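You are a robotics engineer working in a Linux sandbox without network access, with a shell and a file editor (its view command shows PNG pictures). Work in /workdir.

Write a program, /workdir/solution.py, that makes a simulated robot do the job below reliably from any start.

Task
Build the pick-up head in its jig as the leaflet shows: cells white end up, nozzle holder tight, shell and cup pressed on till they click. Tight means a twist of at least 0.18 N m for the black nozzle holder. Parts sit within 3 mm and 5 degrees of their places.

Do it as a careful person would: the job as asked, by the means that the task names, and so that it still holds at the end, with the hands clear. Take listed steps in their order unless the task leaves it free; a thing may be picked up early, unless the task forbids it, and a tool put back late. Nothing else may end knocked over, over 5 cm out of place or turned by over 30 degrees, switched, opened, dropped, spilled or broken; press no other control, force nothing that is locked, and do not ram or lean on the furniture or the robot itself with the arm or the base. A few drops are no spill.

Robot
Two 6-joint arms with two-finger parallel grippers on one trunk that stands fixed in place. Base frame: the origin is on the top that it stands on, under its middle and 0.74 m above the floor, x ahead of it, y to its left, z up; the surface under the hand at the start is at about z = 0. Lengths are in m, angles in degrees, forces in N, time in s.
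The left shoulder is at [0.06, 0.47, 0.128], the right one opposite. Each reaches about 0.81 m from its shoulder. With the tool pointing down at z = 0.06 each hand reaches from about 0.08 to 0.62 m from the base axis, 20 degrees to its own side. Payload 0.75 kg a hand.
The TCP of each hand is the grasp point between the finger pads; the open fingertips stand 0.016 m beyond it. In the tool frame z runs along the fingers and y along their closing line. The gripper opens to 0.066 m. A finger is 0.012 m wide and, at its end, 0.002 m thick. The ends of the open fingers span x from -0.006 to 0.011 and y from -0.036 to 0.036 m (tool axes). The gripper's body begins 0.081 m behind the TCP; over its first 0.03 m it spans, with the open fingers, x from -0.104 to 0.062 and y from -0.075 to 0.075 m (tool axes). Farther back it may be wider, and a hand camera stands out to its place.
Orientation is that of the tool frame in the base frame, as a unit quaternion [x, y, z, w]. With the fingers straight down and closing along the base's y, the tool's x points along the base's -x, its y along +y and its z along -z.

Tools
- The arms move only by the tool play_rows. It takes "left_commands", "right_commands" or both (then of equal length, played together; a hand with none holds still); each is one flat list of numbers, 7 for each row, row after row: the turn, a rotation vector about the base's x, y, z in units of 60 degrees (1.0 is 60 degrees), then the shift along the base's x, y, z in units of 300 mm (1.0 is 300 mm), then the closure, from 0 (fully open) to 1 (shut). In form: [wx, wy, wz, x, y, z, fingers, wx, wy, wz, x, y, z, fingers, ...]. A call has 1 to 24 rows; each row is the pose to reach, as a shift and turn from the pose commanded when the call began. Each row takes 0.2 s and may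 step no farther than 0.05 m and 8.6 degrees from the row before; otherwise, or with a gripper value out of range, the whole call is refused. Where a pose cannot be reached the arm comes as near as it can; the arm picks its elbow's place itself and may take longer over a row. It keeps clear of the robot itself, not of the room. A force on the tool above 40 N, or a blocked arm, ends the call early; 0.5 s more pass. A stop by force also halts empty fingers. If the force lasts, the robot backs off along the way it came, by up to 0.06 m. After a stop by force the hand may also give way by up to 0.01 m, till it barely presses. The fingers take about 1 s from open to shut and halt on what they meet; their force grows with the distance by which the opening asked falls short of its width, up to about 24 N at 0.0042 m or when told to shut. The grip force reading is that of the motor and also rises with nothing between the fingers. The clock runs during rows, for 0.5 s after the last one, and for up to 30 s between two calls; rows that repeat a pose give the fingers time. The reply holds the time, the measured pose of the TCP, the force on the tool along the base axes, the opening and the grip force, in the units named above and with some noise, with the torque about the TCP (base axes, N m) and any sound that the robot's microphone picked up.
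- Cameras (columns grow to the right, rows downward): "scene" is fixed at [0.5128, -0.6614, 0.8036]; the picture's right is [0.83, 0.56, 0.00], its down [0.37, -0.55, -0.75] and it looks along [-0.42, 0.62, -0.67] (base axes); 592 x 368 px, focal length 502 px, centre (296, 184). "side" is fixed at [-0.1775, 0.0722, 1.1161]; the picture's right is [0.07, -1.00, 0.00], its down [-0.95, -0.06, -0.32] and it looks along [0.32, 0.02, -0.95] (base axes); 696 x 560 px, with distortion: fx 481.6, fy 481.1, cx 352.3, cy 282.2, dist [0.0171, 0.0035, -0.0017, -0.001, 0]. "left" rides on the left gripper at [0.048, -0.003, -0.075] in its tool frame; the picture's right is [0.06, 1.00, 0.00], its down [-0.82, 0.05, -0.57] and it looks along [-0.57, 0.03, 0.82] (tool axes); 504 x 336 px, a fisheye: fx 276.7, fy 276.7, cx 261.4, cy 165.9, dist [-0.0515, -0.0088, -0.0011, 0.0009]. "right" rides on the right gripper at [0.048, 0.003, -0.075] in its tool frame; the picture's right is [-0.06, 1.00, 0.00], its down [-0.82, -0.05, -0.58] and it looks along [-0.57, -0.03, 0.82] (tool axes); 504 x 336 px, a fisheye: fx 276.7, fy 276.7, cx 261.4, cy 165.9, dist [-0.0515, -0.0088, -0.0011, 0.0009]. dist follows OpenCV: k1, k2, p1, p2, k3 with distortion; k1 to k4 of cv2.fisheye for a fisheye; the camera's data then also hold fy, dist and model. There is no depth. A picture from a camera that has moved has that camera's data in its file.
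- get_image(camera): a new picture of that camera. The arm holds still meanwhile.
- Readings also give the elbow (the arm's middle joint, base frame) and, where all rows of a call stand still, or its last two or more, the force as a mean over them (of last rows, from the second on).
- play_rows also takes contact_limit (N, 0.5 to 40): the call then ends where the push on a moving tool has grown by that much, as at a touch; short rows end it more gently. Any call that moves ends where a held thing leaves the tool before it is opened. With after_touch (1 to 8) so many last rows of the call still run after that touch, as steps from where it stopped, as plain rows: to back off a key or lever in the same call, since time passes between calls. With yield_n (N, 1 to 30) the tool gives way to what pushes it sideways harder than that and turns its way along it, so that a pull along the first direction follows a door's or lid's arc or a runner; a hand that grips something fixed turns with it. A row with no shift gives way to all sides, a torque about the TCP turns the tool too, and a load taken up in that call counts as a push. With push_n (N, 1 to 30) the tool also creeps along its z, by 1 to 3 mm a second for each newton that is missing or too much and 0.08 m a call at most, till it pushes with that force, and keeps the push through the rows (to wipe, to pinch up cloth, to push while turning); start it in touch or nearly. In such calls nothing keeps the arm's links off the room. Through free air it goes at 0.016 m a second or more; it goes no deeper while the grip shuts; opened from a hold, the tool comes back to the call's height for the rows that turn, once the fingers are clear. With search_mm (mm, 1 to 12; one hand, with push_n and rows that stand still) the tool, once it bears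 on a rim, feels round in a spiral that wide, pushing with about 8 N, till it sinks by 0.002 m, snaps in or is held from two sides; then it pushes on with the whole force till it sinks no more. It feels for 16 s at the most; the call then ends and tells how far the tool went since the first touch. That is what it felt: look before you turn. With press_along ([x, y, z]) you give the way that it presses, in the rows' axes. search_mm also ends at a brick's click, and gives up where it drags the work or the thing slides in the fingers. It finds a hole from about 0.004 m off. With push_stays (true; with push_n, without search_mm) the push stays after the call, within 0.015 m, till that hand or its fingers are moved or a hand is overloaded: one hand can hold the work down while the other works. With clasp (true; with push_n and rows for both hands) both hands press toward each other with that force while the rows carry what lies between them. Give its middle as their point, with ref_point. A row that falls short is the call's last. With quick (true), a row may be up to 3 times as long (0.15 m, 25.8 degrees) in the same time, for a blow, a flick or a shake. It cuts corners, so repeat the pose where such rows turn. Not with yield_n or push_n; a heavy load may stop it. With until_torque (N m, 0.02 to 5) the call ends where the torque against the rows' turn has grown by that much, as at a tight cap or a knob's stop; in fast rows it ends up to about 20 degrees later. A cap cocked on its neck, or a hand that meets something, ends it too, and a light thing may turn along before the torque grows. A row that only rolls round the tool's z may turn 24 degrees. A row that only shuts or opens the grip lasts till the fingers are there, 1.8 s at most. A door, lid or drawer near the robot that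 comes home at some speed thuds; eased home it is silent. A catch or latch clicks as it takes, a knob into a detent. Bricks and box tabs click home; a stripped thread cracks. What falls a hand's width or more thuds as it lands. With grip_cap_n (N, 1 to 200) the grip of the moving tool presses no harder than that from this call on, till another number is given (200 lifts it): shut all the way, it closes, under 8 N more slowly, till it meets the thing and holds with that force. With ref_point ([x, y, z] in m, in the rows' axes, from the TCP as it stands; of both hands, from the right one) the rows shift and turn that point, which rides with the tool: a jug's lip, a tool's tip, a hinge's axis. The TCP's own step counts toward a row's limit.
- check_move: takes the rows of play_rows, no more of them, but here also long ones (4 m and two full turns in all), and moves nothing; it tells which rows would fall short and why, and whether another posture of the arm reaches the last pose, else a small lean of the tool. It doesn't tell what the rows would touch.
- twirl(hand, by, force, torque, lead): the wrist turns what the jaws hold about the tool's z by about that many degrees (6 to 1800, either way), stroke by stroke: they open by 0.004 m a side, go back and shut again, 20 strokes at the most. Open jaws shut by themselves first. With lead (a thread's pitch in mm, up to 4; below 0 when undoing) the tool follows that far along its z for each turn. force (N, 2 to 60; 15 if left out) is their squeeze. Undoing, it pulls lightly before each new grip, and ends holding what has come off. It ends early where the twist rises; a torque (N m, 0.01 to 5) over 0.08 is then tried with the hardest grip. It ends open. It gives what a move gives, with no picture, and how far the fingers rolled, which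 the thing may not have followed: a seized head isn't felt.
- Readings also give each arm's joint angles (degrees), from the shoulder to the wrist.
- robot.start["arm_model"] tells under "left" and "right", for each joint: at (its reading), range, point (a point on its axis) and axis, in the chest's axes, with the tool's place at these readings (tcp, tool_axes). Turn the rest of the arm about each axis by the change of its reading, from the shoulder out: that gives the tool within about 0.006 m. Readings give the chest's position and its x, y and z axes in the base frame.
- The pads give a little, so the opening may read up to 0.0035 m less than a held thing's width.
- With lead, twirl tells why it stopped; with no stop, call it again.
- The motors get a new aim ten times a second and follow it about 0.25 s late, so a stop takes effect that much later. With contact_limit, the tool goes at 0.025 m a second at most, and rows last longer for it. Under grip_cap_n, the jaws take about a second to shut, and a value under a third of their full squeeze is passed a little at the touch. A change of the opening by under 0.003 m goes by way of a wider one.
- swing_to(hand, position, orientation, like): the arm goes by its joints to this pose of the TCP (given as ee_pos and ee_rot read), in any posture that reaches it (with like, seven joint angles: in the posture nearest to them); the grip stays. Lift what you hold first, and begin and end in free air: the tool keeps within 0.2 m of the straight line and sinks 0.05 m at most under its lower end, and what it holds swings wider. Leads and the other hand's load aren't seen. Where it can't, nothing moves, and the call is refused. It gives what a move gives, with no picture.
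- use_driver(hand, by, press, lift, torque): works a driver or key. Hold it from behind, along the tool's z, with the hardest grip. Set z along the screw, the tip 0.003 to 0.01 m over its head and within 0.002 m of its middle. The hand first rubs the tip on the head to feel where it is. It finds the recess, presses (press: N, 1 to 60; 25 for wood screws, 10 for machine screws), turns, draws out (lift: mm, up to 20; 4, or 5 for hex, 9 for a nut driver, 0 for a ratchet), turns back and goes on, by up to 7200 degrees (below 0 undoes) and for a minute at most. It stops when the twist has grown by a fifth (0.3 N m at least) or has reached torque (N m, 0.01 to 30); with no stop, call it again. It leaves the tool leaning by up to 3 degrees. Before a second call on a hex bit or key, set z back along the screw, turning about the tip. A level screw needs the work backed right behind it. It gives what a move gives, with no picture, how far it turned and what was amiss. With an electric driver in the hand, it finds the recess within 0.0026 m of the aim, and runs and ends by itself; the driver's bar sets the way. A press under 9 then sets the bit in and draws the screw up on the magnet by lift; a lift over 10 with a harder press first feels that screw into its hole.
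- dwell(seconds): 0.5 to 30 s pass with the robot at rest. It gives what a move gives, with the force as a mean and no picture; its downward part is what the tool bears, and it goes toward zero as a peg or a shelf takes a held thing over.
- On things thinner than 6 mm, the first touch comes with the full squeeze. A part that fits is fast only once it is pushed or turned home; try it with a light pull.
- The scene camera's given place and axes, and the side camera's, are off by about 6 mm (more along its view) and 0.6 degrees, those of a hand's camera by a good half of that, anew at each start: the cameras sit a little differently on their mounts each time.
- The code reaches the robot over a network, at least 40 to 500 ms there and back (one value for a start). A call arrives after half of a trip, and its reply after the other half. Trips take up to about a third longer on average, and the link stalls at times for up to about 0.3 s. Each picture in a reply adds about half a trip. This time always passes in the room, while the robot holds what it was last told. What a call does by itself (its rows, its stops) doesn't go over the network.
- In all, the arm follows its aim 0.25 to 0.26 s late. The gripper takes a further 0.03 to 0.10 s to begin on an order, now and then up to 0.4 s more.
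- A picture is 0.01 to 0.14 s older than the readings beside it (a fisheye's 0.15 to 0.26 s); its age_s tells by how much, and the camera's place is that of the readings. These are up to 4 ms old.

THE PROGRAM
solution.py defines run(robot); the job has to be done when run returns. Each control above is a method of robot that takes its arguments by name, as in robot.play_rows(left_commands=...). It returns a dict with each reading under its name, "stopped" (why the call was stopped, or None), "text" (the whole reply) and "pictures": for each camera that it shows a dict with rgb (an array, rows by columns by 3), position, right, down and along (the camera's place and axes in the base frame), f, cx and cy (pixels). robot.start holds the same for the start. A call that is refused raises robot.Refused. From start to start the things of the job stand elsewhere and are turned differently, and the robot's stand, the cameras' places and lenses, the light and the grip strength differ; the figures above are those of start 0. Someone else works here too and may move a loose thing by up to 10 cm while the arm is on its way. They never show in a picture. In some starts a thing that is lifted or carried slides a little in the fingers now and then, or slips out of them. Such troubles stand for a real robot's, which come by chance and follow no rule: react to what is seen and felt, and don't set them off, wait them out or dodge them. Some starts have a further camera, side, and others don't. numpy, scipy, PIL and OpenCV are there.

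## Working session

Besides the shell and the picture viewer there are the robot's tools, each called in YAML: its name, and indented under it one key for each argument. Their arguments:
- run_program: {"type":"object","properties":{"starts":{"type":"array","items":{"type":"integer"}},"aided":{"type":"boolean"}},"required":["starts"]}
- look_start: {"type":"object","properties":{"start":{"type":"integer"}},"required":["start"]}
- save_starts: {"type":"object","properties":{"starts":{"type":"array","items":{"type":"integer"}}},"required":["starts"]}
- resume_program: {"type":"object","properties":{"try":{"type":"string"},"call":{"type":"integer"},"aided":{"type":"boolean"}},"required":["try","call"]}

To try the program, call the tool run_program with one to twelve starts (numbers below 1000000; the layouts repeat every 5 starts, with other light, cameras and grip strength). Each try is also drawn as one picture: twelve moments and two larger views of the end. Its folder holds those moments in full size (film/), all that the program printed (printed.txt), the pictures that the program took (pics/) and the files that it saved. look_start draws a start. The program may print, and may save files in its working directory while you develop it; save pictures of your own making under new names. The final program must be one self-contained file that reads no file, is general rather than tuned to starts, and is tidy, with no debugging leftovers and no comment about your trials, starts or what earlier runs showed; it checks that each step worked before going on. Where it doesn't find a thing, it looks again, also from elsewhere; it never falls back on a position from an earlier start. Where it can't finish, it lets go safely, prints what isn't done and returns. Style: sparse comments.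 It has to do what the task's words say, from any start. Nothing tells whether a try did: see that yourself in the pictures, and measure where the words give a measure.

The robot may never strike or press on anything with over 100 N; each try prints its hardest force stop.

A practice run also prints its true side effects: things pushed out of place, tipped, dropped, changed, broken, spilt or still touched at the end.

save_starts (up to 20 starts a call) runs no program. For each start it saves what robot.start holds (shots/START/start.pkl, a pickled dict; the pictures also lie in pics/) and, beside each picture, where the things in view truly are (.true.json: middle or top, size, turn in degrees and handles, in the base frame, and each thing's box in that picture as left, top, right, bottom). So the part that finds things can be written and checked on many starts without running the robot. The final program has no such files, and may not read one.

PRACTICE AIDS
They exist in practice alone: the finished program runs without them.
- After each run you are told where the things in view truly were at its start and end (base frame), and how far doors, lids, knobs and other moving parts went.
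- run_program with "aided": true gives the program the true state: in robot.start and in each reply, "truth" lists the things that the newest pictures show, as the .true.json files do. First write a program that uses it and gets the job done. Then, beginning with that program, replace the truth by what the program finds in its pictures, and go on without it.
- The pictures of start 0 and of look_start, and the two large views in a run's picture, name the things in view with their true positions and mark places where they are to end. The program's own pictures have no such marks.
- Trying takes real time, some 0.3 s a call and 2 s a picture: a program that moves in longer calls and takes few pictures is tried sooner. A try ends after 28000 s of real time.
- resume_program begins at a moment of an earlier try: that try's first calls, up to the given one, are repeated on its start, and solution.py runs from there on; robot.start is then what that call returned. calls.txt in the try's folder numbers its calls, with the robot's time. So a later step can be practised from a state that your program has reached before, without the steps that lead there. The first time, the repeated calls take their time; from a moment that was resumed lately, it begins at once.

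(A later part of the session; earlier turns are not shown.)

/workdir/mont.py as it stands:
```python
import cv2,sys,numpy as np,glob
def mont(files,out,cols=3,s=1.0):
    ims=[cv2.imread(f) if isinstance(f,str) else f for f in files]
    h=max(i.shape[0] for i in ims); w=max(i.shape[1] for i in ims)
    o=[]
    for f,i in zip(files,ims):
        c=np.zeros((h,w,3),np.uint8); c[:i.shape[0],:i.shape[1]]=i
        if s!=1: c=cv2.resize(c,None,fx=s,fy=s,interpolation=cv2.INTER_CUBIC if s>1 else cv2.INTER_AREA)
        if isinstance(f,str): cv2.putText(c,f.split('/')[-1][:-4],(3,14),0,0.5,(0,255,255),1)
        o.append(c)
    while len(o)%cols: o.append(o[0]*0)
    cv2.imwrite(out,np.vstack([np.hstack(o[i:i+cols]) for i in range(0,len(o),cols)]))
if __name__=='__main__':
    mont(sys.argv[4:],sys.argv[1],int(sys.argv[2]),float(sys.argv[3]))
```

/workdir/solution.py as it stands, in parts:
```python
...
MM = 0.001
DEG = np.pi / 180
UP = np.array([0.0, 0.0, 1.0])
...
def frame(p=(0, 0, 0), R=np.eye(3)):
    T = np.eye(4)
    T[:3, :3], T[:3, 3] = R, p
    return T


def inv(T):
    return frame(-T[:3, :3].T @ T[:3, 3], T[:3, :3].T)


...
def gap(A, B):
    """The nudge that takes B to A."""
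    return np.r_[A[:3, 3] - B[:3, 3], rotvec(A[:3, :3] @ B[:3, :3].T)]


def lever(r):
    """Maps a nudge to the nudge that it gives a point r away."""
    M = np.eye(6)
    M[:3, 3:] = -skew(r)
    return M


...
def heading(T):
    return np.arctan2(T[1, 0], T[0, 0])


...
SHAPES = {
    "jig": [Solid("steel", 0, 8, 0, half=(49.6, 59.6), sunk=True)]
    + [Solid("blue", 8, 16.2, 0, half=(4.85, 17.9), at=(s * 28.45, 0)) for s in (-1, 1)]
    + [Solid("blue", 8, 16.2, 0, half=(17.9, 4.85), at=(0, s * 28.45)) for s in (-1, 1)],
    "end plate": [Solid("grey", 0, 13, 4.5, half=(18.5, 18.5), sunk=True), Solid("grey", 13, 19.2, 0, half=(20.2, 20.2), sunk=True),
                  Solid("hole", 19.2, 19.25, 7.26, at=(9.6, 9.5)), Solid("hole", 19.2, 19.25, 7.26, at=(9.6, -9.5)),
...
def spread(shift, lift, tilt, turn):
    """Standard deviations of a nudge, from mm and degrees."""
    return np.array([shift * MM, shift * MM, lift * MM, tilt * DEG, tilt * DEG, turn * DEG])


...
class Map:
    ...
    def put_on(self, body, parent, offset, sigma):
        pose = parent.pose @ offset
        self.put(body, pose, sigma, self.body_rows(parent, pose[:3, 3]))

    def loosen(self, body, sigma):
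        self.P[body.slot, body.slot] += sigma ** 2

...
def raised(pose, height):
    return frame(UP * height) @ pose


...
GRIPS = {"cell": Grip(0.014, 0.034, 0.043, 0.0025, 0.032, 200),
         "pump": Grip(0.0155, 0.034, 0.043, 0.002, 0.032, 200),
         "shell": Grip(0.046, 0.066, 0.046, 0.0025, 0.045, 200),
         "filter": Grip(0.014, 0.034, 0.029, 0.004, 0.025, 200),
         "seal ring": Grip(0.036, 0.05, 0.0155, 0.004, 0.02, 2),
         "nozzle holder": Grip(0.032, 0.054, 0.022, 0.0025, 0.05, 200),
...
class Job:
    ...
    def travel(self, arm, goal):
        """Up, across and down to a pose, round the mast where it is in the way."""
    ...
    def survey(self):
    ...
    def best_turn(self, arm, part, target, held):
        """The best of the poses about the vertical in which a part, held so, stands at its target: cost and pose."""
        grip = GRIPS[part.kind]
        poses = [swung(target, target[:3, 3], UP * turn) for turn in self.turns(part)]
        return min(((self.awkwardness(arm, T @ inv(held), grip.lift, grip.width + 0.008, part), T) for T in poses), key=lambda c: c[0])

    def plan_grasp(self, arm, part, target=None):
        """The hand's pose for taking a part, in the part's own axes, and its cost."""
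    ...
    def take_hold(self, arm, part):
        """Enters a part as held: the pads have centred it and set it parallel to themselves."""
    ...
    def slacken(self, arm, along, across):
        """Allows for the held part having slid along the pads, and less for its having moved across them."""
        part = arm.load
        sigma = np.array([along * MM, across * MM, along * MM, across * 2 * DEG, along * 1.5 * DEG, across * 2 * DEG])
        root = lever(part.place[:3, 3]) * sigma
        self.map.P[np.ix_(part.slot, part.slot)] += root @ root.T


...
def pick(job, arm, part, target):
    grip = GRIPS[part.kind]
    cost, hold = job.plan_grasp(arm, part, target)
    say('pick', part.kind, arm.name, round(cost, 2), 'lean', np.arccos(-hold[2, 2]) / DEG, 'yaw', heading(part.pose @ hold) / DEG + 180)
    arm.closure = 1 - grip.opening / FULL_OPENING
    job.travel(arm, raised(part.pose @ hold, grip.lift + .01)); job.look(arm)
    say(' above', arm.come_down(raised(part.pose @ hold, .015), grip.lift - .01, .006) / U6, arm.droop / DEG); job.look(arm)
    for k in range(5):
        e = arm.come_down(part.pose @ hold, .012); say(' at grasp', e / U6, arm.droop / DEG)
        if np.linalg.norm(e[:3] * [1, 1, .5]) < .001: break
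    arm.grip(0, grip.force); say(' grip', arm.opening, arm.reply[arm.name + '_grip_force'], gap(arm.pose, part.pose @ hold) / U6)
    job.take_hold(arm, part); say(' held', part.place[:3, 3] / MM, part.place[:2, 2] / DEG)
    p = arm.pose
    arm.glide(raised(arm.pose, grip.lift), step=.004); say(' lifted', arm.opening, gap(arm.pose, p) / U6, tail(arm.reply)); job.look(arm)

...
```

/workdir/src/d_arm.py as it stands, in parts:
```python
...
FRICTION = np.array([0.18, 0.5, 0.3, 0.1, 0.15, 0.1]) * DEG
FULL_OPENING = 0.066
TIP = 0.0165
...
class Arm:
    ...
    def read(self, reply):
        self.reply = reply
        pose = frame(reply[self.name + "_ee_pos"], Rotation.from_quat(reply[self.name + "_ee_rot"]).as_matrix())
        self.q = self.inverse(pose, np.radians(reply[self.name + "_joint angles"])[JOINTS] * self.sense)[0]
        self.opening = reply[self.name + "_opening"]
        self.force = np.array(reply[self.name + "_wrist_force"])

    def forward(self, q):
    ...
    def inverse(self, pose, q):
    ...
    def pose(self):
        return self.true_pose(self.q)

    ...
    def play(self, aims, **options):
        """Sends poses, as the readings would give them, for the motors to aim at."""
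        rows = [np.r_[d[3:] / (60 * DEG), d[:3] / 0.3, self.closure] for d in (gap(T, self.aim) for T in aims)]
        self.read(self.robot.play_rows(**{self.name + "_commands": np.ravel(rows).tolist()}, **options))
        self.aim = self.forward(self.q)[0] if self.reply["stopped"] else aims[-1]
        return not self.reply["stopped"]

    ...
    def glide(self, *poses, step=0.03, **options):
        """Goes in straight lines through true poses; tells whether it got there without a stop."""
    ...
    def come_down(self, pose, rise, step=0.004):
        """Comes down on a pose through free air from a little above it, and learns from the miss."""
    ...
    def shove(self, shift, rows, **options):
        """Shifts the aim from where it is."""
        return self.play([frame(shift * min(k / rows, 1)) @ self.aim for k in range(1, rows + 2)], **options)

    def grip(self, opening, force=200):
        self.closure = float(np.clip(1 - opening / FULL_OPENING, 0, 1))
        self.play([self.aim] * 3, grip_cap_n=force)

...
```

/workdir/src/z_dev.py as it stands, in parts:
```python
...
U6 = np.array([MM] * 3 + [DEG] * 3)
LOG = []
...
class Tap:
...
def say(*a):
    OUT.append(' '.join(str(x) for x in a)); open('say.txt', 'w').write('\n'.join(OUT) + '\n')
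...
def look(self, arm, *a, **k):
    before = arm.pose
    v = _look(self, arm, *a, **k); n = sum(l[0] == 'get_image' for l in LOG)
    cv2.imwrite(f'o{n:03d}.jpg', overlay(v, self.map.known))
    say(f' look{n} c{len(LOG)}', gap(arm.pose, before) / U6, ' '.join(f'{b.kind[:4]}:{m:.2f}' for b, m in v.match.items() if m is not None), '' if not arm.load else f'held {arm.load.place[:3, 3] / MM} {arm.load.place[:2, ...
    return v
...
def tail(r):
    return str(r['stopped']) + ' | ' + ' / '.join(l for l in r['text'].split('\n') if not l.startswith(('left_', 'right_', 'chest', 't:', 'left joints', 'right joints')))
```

View /workdir/v/a.png

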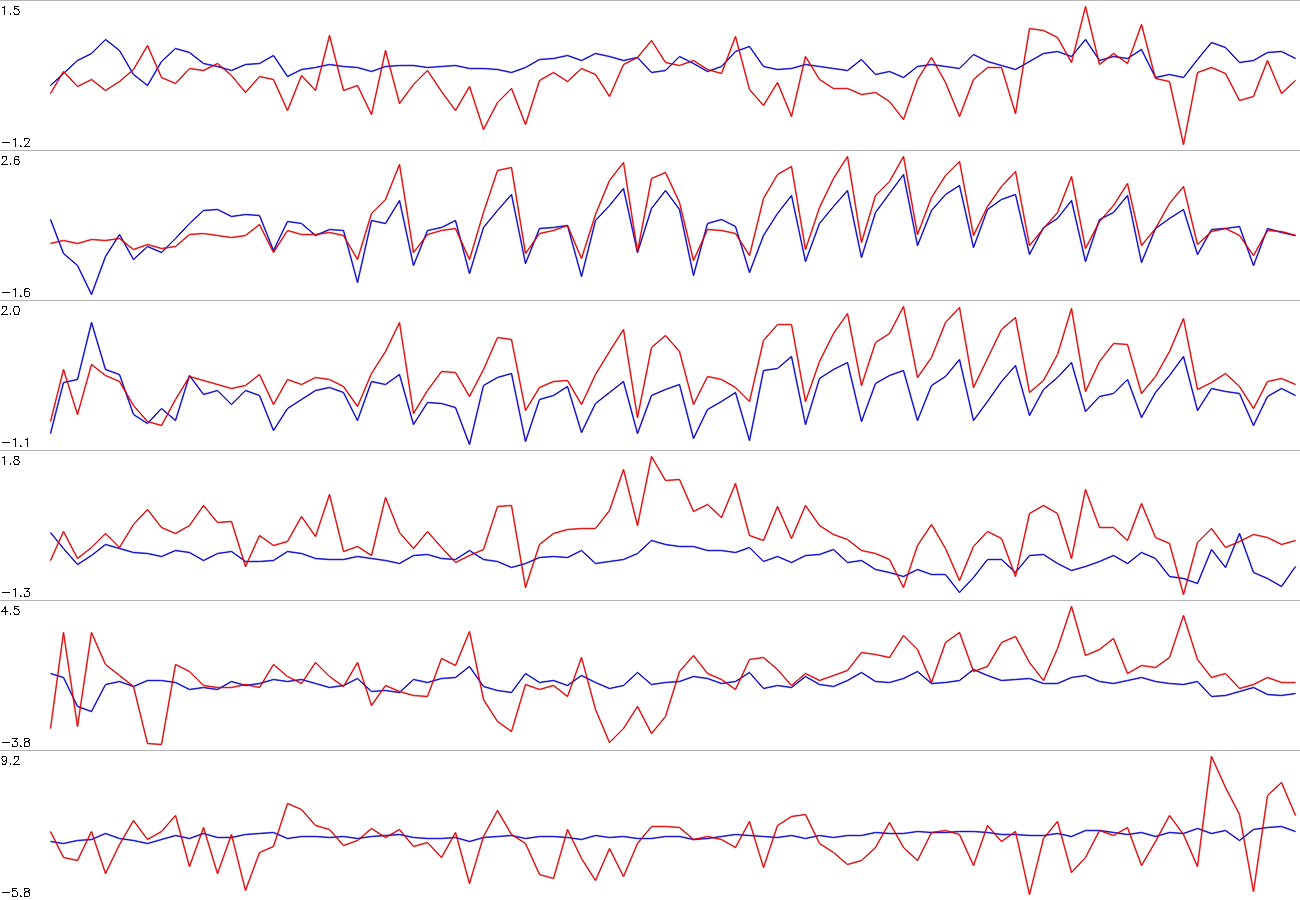

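```bash
cd /workdir; cat > build.py <<'E'
import sys,glob,base64
main=sys.argv[1] if len(sys.argv)>1 else None
fs=[f for f in sorted(glob.glob('src/*.py')) if 'z_dev' not in f]
s=''.join(open(f).read() for f in fs)
if main:
    s+=open('src/z_dev.py').read()
    if len(sys.argv)>2: s+='STATE = %r\n'%base64.b64encode(open(sys.argv[2],'rb').read())
    s+=open(main).read()
open('solution.py','w').write(s)
E
cat >> src/z_dev.py <<'E'
import io, base64
STATE = None
class _P(pickle.Pickler):
    def persistent_id(s, o):
        if isinstance(o, Tap): return 'robot'
        if isinstance(o, View): return 'none'
        if isinstance(o, type) and o.__name__ in ('Job', 'Arm', 'Map', 'Body', 'Room'): return o.__name__
        if isinstance(o, list):
            for k, v in SHAPES.items():
                if o is v: return 'S' + k
def checkpoint(job, name):
    for a in job.arms: a.reply = {k: v for k, v in a.reply.items() if k != 'pictures'}
    _P(open(f'state_{name}.pkl', 'wb')).dump(job); say('== checkpoint', name, 'call', len(LOG))
def restore(tap):
    class U(pickle.Unpickler):
        def persistent_load(s, i): return tap if i == 'robot' else None if i == 'none' else globals()[i] if i in ('Job', 'Arm', 'Map', 'Body', 'Room') else SHAPES[i[1:]]
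    return U(io.BytesIO(base64.b64decode(STATE))).load()
def truth(name):
    for n, k, o in LOG[::-1]:
        if n == 'get_image': return [(t['centre'], t['tilt']) for t in o.get('truth', []) if name in t['name']]
E
python3 - <<'E'
s=open('src/d_arm.py').read()
s=s.replace('''    def grip(self''','''    def lean_on(self, point, force):
        """The aim at which the soft joints press straight down on a point with about this much more force."""
        q = self.inverse(self.aim, self.q)[0]
        T, J = self.forward(self.q + self.offsets)
        return self.forward(q - force * (lever(point - T[:3, 3]) @ J)[2] / STIFFNESS)[0]

    def grip(self''')
s=s.replace("FULL_OPENING = ","STIFFNESS = np.array([300, 300, 300, 40, 40, 40])\nFULL_OPENING = ")
open('src/d_arm.py','w').write(s)
E
cat > x_all.py <<'E'
def pick(job, arm, part, target):
    grip = GRIPS[part.kind]
    cost, hold = job.plan_grasp(arm, part, target)
    say('pick', part.kind, arm.name, round(cost, 2), 'lean', np.arccos(-hold[2, 2]) / DEG, 'yaw', heading(part.pose @ hold) / DEG + 180)
    arm.closure = 1 - grip.opening / FULL_OPENING
    job.travel(arm, raised(part.pose @ hold, grip.lift + .01)); job.look(arm)
    say(' above', arm.come_down(raised(part.pose @ hold, .015), grip.lift - .01, .006) / U6, arm.droop / DEG); job.look(arm)
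    for k in range(5):
        e = arm.come_down(part.pose @ hold, .012); say(' at grasp', e / U6, arm.droop / DEG)
        if np.linalg.norm(e[:3] * [1, 1, .5]) < .0012: break
    arm.grip(0, grip.force); say(' grip', arm.opening, arm.reply[arm.name + '_grip_force'], gap(arm.pose, part.pose @ hold) / U6)
    job.take_hold(arm, part); say(' held', part.place[:3, 3] / MM, part.place[:2, 2] / DEG)
    for b in job.groups[1]:
        if b[0].holder is None and b[0].pose[2, 3] < .008: job.map.loosen(b[0], spread(1.5, .1, .2, 1))
    p = arm.pose
    arm.glide(raised(arm.pose, grip.lift), step=.004); say(' lifted', arm.opening, gap(arm.pose, p) / U6, tail(arm.reply)); job.look(arm)

def insert(job, arm, part, parent, off, depth, clear=.025, firm=3):
    cost, T = job.best_turn(arm, part, raised(parent.pose @ off, -depth), part.place)
    rel = inv(parent.pose) @ raised(T, depth)
    goal = lambda z: raised(parent.pose @ rel, z) @ inv(part.place)
    err = lambda: gap(arm.pose @ part.place, parent.pose @ rel)
    say('insert', part.kind, round(cost, 2))
    job.travel(arm, goal(clear)); job.slacken(arm, .3, .05); job.look(arm)
    if clear > .03: arm.come_down(goal(clear - .005), .005); job.look(arm); arm.come_down(goal(.014), clear - .02); job.look(arm)
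    for attempt in range(3):
        for k in range(4):
            arm.come_down(goal(.007), .008)
            if k == 0: job.look(arm)
            say(' hover', err() / U6, arm.force)
            if np.hypot(*err()[:2]) < .0012: break
        free, stuck = arm.force[2], 0
        while stuck < 5:
            e = err()
            if e[2] < -depth: return True
            pressing = arm.force[2] > free + firm
            stuck += pressing
            arm.shove(np.r_[-.5 * e[:2] * (e[2] > -.002), -.002 * (not pressing)], 2)
            say('  step', err()[:3] / MM, arm.force, tail(arm.reply))
        if e[2] < -.0035: return False
        arm.glide(goal(.012), step=.004); job.slacken(arm, 1, .2); job.look(arm)

def release(job, arm, part, parent, off, lift=.035):
    arm.grip(GRIPS[part.kind].width + .008); say(' open', tail(arm.reply))
    arm.load = None
    job.map.put_on(part, parent, off, spread(.4, 3, .7, .5))
    arm.glide(raised(arm.pose, lift), step=.006); job.look(arm)
    say(' result', gap(part.pose, parent.pose @ off) / U6, truth(part.kind))

def press(job, arm, part, top, force):
    for k in range(int(force / 3) + 3):
        T = arm.lean_on(top, 3); arm.play([T, T]); say('  press', gap(arm.pose, frame(top))[:3] / MM, arm.force, tail(arm.reply))
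        if arm.force[2] > force or 'click' in arm.reply['text']: break

def run(robot):
    tap = Tap(robot)
    try:
        job = Job(tap); job.survey()
        arm = job.arms[0 if job.jig.pose[1, 3] > 0 else 1]
        holes = [(9.6, 9.5), (9.6, -9.5), (-9.4, 0)]
        for part, h in zip(job.parts[:3], holes):
            off = frame(np.r_[h, 19.2] * MM)
            pick(job, arm, part, job.plate.pose @ off @ frame(-UP * .009))
            say(insert(job, arm, part, job.plate, off, .009))
            release(job, arm, part, job.plate, off @ frame(-UP * .013))
        checkpoint(job, 'shell')
        part, off = job.shell, frame(UP * .0192)
        pick(job, arm, part, job.plate.pose @ off)
        say(insert(job, arm, part, job.plate, off, .007, .06))
        checkpoint(job, 'press')
        job.look(arm); say(truth('shell'))
        press(job, arm, part, part.pose[:3, 3], 20)
        job.slacken(arm, 1, .2); job.look(arm); say(truth('shell'))
    finally: pickle.dump((robot.start, LOG), open('log.pkl', 'wb'))
E
python3 build.py x_all.py
```

```text
(no output)
```

run_program:
  starts: [0]
  aided: true

```text
start 0: the program ran to its end; ended at 263 s after 167 calls; force stops 0; side effects: ph shell is still touched; picture: runs/015_start0/film.png
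truly, at the start (base frame, m): purple cell middle [0.015, 0.256, 0.029], turned 103.0 degrees; purple cell middle [0.026, 0.212, 0.029], turned 103.0 degrees; small air pump middle [0.036, 0.168, 0.03], turned 103.0 degrees; yellow filter middle [0.046, 0.124, 0.016], turned 103.0 degrees; green seal ring middle [0.171, -0.023, 0.015], turned 82.0 degrees; white shell middle [0.164, 0.212, 0.035], turned -95.0 degrees; black nozzle holder middle [0.117, -0.131, 0.026], turned 128.0 degrees; red suction cup middle [0.211, -0.146, 0.009], turned 115.0 degrees; leaflet middle [0.439, -0.53, 0.133], turned -90.0 degrees; white sample box right lid wing middle [0.201, -0.499, 0.002], turned to 0.0 degrees (shut 90.0, open 0.0); white sample box right back ear middle [0.212, -0.6, 0.002], turned to 0.0 degrees (shut 90.0, open 0.0); white sample box right side middle [0.212, -0.702, 0.002], turned to -0.0 degrees (shut 90.0, open 0.0); white sample box lid middle [0.1, -0.502, 0.002], turned to -0.0 degrees (shut 90.0, open 0.0); white sample box lid flap middle [0.1, -0.41, 0.002], turned to 0.0 degrees (shut 90.0, open 0.0); white sample box back wall middle [0.1, -0.599, 0.002], turned to -0.0 degrees (shut 90.0, open 0.0); grey end plate middle [0.14, 0.09, 0.018], turned -90.0 degrees
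truly, at the end (base frame, m): purple cell middle [0.15, 0.08, 0.039], turned 131.0 degrees; purple cell middle [0.15, 0.1, 0.039], turned 120.0 degrees; small air pump middle [0.069, 0.084, 0.012], turned 48.0 degrees; yellow filter middle [0.046, 0.128, 0.016], turned 103.0 degrees; green seal ring middle [0.171, -0.023, 0.015], turned 82.0 degrees; white shell middle [0.141, 0.09, 0.055], turned 0.0 degrees; black nozzle holder middle [0.117, -0.131, 0.026], turned 128.0 degrees; red suction cup middle [0.211, -0.146, 0.009], turned 115.0 degrees; grey end plate middle [0.14, 0.09, 0.017], turned -90.0 degrees; seal rest middle [0.171, -0.023, 0.008], turned -98.0 degrees; parts block middle [0.031, 0.194, 0.007], turned -77.0 degrees; leaflet middle [0.439, -0.53, 0.133], turned -90.0 degrees; leaflet middle [0.425, -0.046, 0.133], turned -83.0 degrees; white sample box right lid wing middle [0.201, -0.499, 0.002], turned to 0.0 degrees (shut 90.0, open 0.0); white sample box lid flap middle [0.1, -0.41, 0.002], turned to 0.0 degrees (shut 90.0, open 0.0); white sample box lid middle [0.1, -0.502, 0.002], turned to -0.0 degrees (shut 90.0, open 0.0)
truly, parts that move: white sample box right lid wing turns from 90 (shut) to 0 (open) degrees: 0 at the start, 0 to 0 on the way, 0 at the end; white sample box right back ear turns from 90 (shut) to 0 (open) degrees: 0 at the start, 0 to 0 on the way, 0 at the end; white sample box right side turns from 90 (shut) to 0 (open) degrees: -0 at the start, -0 to -0 on the way, -0 at the end; white sample box lid turns from 90 (shut) to 0 (open) degrees: -0 at the start, -0 to -0 on the way, -0 at the end; white sample box lid flap turns from 90 (shut) to 0 (open) degrees: 0 at the start, 0 to 0 on the way, 0 at the end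; white sample box back wall turns from 90 (shut) to 0 (open) degrees: -0 at the start, -0 to -0 on the way, -0 at the end; white sample box left back ear turns from 90 (shut) to 0 (open) degrees: 0 at the start, 0 to 0 on the way, 0 at the end
```

```bash
cd /workdir; cut -c1-210 runs/015_start0/say.txt
```

```text
pick cell left 0.01 lean 0.0 yaw 254.12301268395282
 look11 c32 [-0.11  2.05  0.84 -0.06 -0.15 -0.43] rack:0.98 jig:0.88 shel:0.65 cell:0.92 cell:0.87 pump:0.70 
 above [-1.5   2.38  0.06  0.41  0.33 -0.36] [-0.05  0.08 -0.09 -0.22 -0.19  0.26]
 look12 c34 [-0.25  0.09  0.2  -0.08  0.02 -0.  ] rack:0.98 jig:0.75 shel:0.66 cell:0.84 cell:0.72 pump:0.56 
 at grasp [1.94 1.64 1.18 0.15 0.06 0.39] [ 0.17  0.27 -0.16 -0.26 -0.38  0.31]
 at grasp [-0.46 -0.02 -0.53 -0.23  0.18 -0.15] [ 0.18  0.31 -0.26 -0.36 -0.19  0.46]
 grip 0.0132 24.0 [-0.51  0.41 -1.09  0.    0.07 -0.15]
 held [ 2.27  0.   41.91] [-0.02 -0.  ]
 lifted 0.0132 [ 0.38  1.45 30.95  0.16  0.06  0.21] None | 
 look13 c39 [0.03 0.03 0.05 0.03 0.04 0.01] cell:0.69 rack:0.93 jig:0.93 shel:0.75 cell:0.90 held [ 2.    0.55 41.57] [ 0.64 -0.63]
insert cell 0.0
 look14 c41 [-1.56  0.   -0.2   0.39  0.09  0.02] cell:0.72 jig:0.80 rack:0.96 end :0.91 rest:0.58 seal:0.16 nozz:0.55 filt:0.91 held [ 1.96  0.48 41.44] [ 0.88 -0.55]
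 look15 c43 [-0.48 -0.02  0.17  0.22  0.07 -0.04] cell:0.61 jig:0.72 rack:0.99 end :0.85 rest:0.73 seal:0.00 nozz:1.00 filt:0.88 held [ 2.06  0.47 41.49] [ 0.73 -0.54]
 hover [-0.34  1.3   4.76  0.69  0.23  0.1 ] [ 0.4 -0.8  2.5]
 hover [ 0.68 -0.72  5.61  0.2   0.06  0.03] [ 1.3 -1.2  2.4]
  step [ 0.5  -0.11  2.68] [ 0.1 -2.   2.5] None | 
  step [ 0.93 -0.01  1.68] [ 1.3 -0.6  2.1] None | 
  step [ 0.53  0.4  -0.81] [ 0.8 -1.5  1.8] None | 
  step [ 0.54  0.31 -2.83] [ 0.1 -0.6  2. ] None | 
  step [ 0.71  0.09 -4.11] [ 0.3 -0.4  3.1] None | 
  step [ 0.65  0.57 -6.52] [-0.2 -0.7  1.8] None | 
  step [ 1.01  0.17 -8.52] [0.4 0.1 2. ] None | 
  step [  0.78   0.43 -11.35] [ 0.1 -0.5  1.7] None | 
True
 open None | 
 look16 c55 [-0.28  0.18  0.07  0.06 -0.08 -0.18] jig:0.78 rack:0.96 end :0.87 rest:0.75 seal:0.00 nozz:1.00 cell:0.69 filt:0.84 
 result [ 0.12  0.09 -0.45  0.22  0.4   0.  ] [([0.015, 0.257, 0.029], 0), ([0.15, 0.1, 0.039], 0)]
pick cell left 0.66 lean 11.999999999999986 yaw 243.9379843655224
 look17 c57 [ 0.14  0.16  0.39 -0.29 -0.07  0.15] rack:0.98 shel:0.57 cell:0.96 
 above [ 0.12 -0.45  1.19 -0.38 -0.    0.1 ] [ 0.24  0.15 -0.21 -0.32 -0.19  0.38]
 look18 c59 [-0.44  0.36 -0.37 -0.05  0.03 -0.05] rack:0.93 shel:0.60 cell:0.84 
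 at grasp [ 0.83 -0.3   0.13 -0.04 -0.04  0.12] [ 0.33  0.16 -0.2  -0.29 -0.19  0.39]
 grip 0.013 24.1 [ 0.75 -0.08 -0.32 -0.09  0.2   0.25]
 held [-6.5   0.   41.72] [11.75 -0.  ]
 lifted 0.013 [-0.93  1.96 31.35 -0.05  0.16 -0.21] None | 
 look19 c63 [ 0.14 -0.02  0.4  -0.04 -0.03  0.02] cell:0.73 rack:0.98 shel:0.66 held [-6.71  0.12 41.6 ] [12.23 -0.11]
insert cell 0.05
 look20 c65 [ 0.07 -0.39 -0.03 -0.14  0.06 -0.03] cell:0.82 jig:0.96 rack:0.81 end :0.89 rest:0.77 seal:0.00 cell:0.29 filt:0.90 held [-6.58  0.09 41.53] [12.16 -0.03]
 look21 c67 [-0.08  0.37 -0.04 -0.05  0.09 -0.07] cell:0.79 jig:0.99 rack:0.82 end :0.78 rest:0.79 seal:0.00 cell:0.00 filt:0.94 held [-6.57  0.1  41.44] [12.23 -0.04]
 hover [-0.76  0.04  3.97 -0.22  0.41 -0.3 ] [ 0.7 -1.1  1.9]
  step [-0.66  0.36  1.75] [ 0.4 -1.   2.7] None | 
  step [-0.36 -0.39 -0.25] [ 0.3 -1.7  3.1] None | 
  step [-0.3   1.02 -1.68] [-0.2 -0.9  2.1] None | 
  step [-0.09  0.04 -3.56] [ 0.4 -0.8  2. ] None | 
  step [-0.28  0.33 -5.26] [ 1.3 -1.9  2.1] None | 
  step [-0.2   0.07 -8.46] [ 0.5 -0.1  1.5] None | 
  step [ -0.27  -0.54 -10.35] [ 0.9 -0.8  2.2] None | 
True
 open None | 
 look22 c77 [ 0.4  -0.24  0.12 -0.13  0.07  0.05] jig:0.91 rack:0.93 end :0.77 rest:0.78 seal:0.00 cell:0.00 cell:0.68 filt:1.00 
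 result [-0.1   0.04  0.29  0.06 -0.4  -0.  ] [([0.149, 0.08, 0.039], 0), ([0.15, 0.099, 0.039], 0)]
pick pump left 2.29 lean 0.0 yaw 253.95687900311145
 look23 c79 [-0.47 -0.    0.08  0.15 -0.14  0.09] rack:0.98 jig:0.87 shel:0.95 end :0.90 pump:0.79 filt:0.79 
 above [ 0.24 -0.03  0.89 -0.05  0.12  0.19] [ 0.41  0.09 -0.28 -0.46 -0.02  0.53]
 look24 c81 [-0.08  0.17 -0.34 -0.03  0.02  0.06] rack:0.98 jig:0.83 shel:0.85 pump:0.72 filt:0.87 
 at grasp [-1.01 -0.63  0.41  0.03  0.11 -0.06] [ 0.35  0.06 -0.18 -0.53 -0.1   0.55]
 at grasp [ 1.18 -0.09  1.58  0.08  0.02 -0.23] [ 0.47  0.13 -0.09 -0.54 -0.3   0.79]
 at grasp [-0.71 -0.38  0.21 -0.24 -0.1  -0.21] [ 0.37  0.17 -0.12 -0.48 -0.2   0.76]
 grip 0.015 24.1 [-0.72  0.2  -1.03  0.01 -0.05 -0.11]
 held [ 1.99 -0.   41.97] [0.03 0.  ]
 lifted 0.015 [ 0.03  1.74 28.21  0.63 -0.04 -0.  ] None | 
 look25 c87 [ 0.07 -0.04  0.26 -0.04 -0.04 -0.05] pump:0.59 rack:0.95 jig:0.89 shel:0.98 end :0.91 held [ 3.59 -0.09 41.8 ] [-1.4   0.01]
insert pump 3.02
 look26 c90 [ 1.36  1.02 -0.28  0.21 -0.04 -0.17] pump:0.00 jig:0.87 end :0.66 rest:0.74 shel:0.91 seal:0.00 nozz:0.00 cup:0.84 held [ 3.59 -0.09 41.8 ] [-1.4   0.01]
 look27 c92 [-0.06 -0.06  0.03 -0.02  0.06 -0.06] pump:0.00 jig:0.96 end :0.73 rest:0.72 shel:0.87 seal:0.00 cell:0.91 held [ 3.59 -0.09 41.8 ] [-1.4   0.01]
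 hover [ 0.81  0.55  3.94  0.81 -0.89  0.28] [-0.7 -1.4  2.1]
  step [0.69 0.82 1.26] [ 0.2 -1.2  2.2] None | 
  step [ 0.5   1.41 -0.04] [-0.6 -0.1  4.7] None | 
  step [ 0.5   1.11 -0.14] [-0.3  3.7  9.8] None | 
  step [ 0.56  0.24 -0.19] [0.1 1.4 9.5] None | 
  step [ 0.25  0.13 -0.2 ] [1.6 2.6 8.9] None | 
  step [ 0.05  0.13 -0.3 ] [0.4 1.7 7.8] None | 
  step [-0.26  0.13 -0.2 ] [0.2 1.  8.1] None | 
  step [-0.36  0.03 -0.2 ] [-0.4  3.1  6.6] None | 
 look28 c102 [ 0.25 -0.28  0.2   0.04 -0.06  0.08] pump:0.00 jig:0.95 end :0.75 rest:0.72 shel:0.91 seal:0.00 cell:0.91 held [ 3.59 -0.09 41.8 ] [-1.4   0.01]
 look29 c104 [-0.19 -0.06 -0.15  0.09  0.05 -0.07] pump:0.39 jig:0.94 end :0.78 rest:0.73 shel:0.93 seal:0.00 cell:0.91 held [ 3.59 -0.09 41.8 ] [-1.4   0.01]
 hover [ 0.16  1.65  5.96  0.31 -0.58  0.43] [-0.1 -2.5  2.1]
 hover [ 0.64  0.6   5.76  0.17 -0.26  0.21] [ 0.6 -1.3  2.2]
  step [0.42 0.86 3.62] [-0.1 -0.2  0.9] None | 
  step [0.6  0.15 0.92] [ 0.1 -0.1  2.1] None | 
  step [ 1.05 -0.69 -0.26] [-0.1 -0.8  5.6] None | 
  step [ 1.05 -0.79 -0.26] [ 0.5 -0.3  8. ] None | 
  step [ 1.05 -0.79 -0.36] [-0.1 -1.5  8.2] None | 
  step [ 1.01 -0.78 -0.38] [ 0.3 -4.5  8.2] None | 
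  step [ 0.61 -0.78 -0.58] [ 1.5 -5.5  8.2] None | 
  step [ 0.1  -0.66 -0.26] [ 1.  -4.6  8.1] None | 
 look30 c115 [ 0.25 -0.1   0.09  0.01 -0.06  0.02] pump:0.00 jig:0.97 end :0.78 rest:0.72 shel:0.92 seal:0.00 held [ 3.59 -0.09 41.8 ] [-1.4   0.01]
 look31 c117 [-0.31  0.2  -0.09 -0.01  0.05  0.02] pump:0.00 jig:0.96 end :0.77 rest:0.71 shel:0.91 seal:0.00 cell:1.00 held [ 3.59 -0.09 41.8 ] [-1.4   0.01]
 hover [ 0.33  0.98  5.15  0.16 -0.28  0.39] [ 1.  -2.4  1.5]
  step [0.19 0.6  3.89] [ 1.1 -1.5  1.7] None | 
  step [0.18 1.06 2.04] [-0.5  0.7  1.4] None | 
  step [-0.02  0.92 -0.2 ] [-0.8  2.2  0.9] None | 
  step [ 0.18 -0.53 -0.53] [-1.   3.2  7.3] None | 
  step [ 0.27 -0.89 -0.53] [-0.3  2.4  7.4] None | 
  step [ 0.19 -1.18 -0.5 ] [0.2 0.1 9.2] None | 
  step [ 0.2  -1.28 -0.6 ] [-0.2 -1.9  9.3] None | 
  step [ 0.2  -1.38 -0.6 ] [-0.1 -1.6  9.1] None | 
  step [ 0.22 -1.46 -0.58] [ 0.3 -4.8  9.1] None | 
 look32 c128 [ 0.16  0.05  0.13 -0.01 -0.04  0.03] pump:0.00 jig:0.93 end :0.74 rest:0.73 shel:0.91 seal:0.00 held [ 3.59 -0.09 41.8 ] [-1.4   0.01]
None
 open None | 
 look33 c131 [-0.25  0.25 -0.12 -0.05 -0.22 -0.03] jig:0.83 end :0.62 rest:0.52 shel:0.84 seal:0.00 nozz:1.00 pump:0.00 cell:0.94 cell:0.82 cup:0.84 
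 result [-0.   -0.01 -0.    0.    0.   -0.  ] [([0.069, 0.084, 0.012], 101)]
== checkpoint shell call 131
pick shell left 0.41 lean 0.0 yaw 176.3853718033751
 look34 c134 [-1.74  0.63 -0.49 -0.01  0.43 -0.02] rack:1.00 jig:0.77 shel:0.81 end :0.00 rest:0.72 pump:0.00 cell:0.71 cell:0.82 
 above [-0.38 -1.65  1.56  0.45  0.93 -0.  ] [-0.01 -0.45 -0.01  0.2  -0.45 -0.06]
 look35 c136 [-0.33  0.2  -0.01  0.08 -0.01 -0.05] rack:0.99 jig:0.68 shel:0.76 cell:0.86 cell:0.90 
 at grasp [-1.04 -0.82  1.38  0.34  0.81 -0.02] [ 0.08 -0.57  0.29 -0.1  -0.75  0.24]
 at grasp [-1.03  0.11  2.65  0.34  0.6  -0.03] [ 0.13 -0.52  0.54 -0.37 -1.05  0.48]
 at grasp [-0.77  0.68  0.49  0.46  0.26 -0.01] [ 0.11 -0.56  0.65 -0.41 -1.35  0.49]
 grip 0.045 23.7 [-1.06  0.88 -0.41  0.46  0.26 -0.  ]
 held [ 3.84  0.   45.57] [-0.29 -0.  ]
 lifted 0.045 [ 0.26  2.28 42.43  0.44  0.25 -0.15] None | 
 look36 c142 [ 0.31 -0.11  0.07 -0.06 -0.06  0.09] shel:0.87 rack:0.96 jig:0.79 end :0.00 rest:0.73 pump:0.00 cell:0.68 cell:0.83 held [ 3.81  0.28 45.43] [-0.04 -0.32]
insert shell 0.09
 look37 c145 [ 0.03 -1.21 -0.14  0.09 -0.34  0.06] shel:0.54 rack:0.98 jig:0.89 end :0.88 nozz:0.86 cell:0.75 filt:0.82 cup:1.00 held [ 3.93  0.31 45.62] [-0.26 -0.37]
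 look38 c147 [-0.23 -0.14  0.25 -0.04 -0.03 -0.04] shel:0.59 rack:0.98 jig:0.90 end :0.65 nozz:0.76 filt:0.89 cup:0.96 held [ 3.96  0.32 45.65] [-0.31 -0.39]
 look39 c149 [-0.15  0.16  0.27 -0.04  0.04 -0.12] shel:0.62 jig:0.79 rack:0.95 rest:0.00 seal:0.00 nozz:1.00 filt:0.85 cup:0.85 held [ 3.94  0.33 45.65] [-0.3  -0.41]
 look40 c151 [-0.05  0.01 -0.06  0.06  0.07  0.11] shel:0.64 jig:0.86 rack:0.96 rest:0.00 seal:0.00 nozz:0.93 filt:0.91 cup:0.95 held [ 3.93  0.35 45.64] [-0.29 -0.43]
 hover [-0.03 -1.62  7.39 -0.68 -0.08 -0.05] [ 0.3 -1.3  2.3]
 hover [-0.98 -0.59  5.81 -0.26 -0.14  0.11] [ 0.6 -0.7  1.6]
  step [-0.95 -0.59  4.52] [0.  0.  2.6] None | 
  step [-0.79 -1.4   3.02] [ 0.1 -1.2  2.2] None | 
  step [-0.36  0.1   0.11] [ 0.1 -1.3  1.6] None | 
  step [ 0.1  -0.1  -2.18] [0.  0.1 1.9] None | 
  step [-0.07 -0.11 -3.18] [-0.2 -1.2  2. ] None | 
  step [ 0.29 -0.31 -5.08] [ 0.  -0.6  2.1] None | 
  step [ 0.07 -0.17 -6.38] [-0.3 -0.9  3.8] None | 
  step [-0.07 -0.32 -7.19] [-0.6  0.3  8. ] None | heard: snap
True
== checkpoint press call 160
 look41 c161 [ 0.24  0.23  0.03 -0.05  0.07 -0.08] shel:0.72 jig:0.81 rack:0.98 rest:0.40 seal:0.00 nozz:0.92 filt:0.89 held [ 3.95  0.34 45.62] [-0.3  -0.43]
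[([0.14, 0.091, 0.055], 1)]
  press [ 0.37 -3.53 45.46] [-0.4 -2.8 13.3] None | 
  press [ 0.37 -3.54 45.46] [ 0.2 -3.  15.1] None | 
  press [ 0.37 -3.44 45.46] [ 0.2 -2.6 17. ] None | 
  press [ 0.37 -3.43 45.46] [-0.3 -0.3 18.6] None | 
  press [ 0.37 -3.43 45.46] [-1.2  0.7 20.1] None | 
 look42 c167 [-0.13  0.04 -0.13 -0.    0.08 -0.04] shel:0.68 jig:0.81 rack:0.92 rest:0.32 seal:0.00 nozz:1.00 filt:0.89 held [ 4.64  0.37 45.33] [-1.3 -0.5]
[([0.141, 0.09, 0.055], 1)]
```

```bash
cd /workdir/runs/015_start0; python3 ../../mont.py ../../v/a.png 2 0.8 o024.jpg o025.jpg o027.jpg o014.jpg o038.jpg o042.jpg
```

```text
(no output)
```

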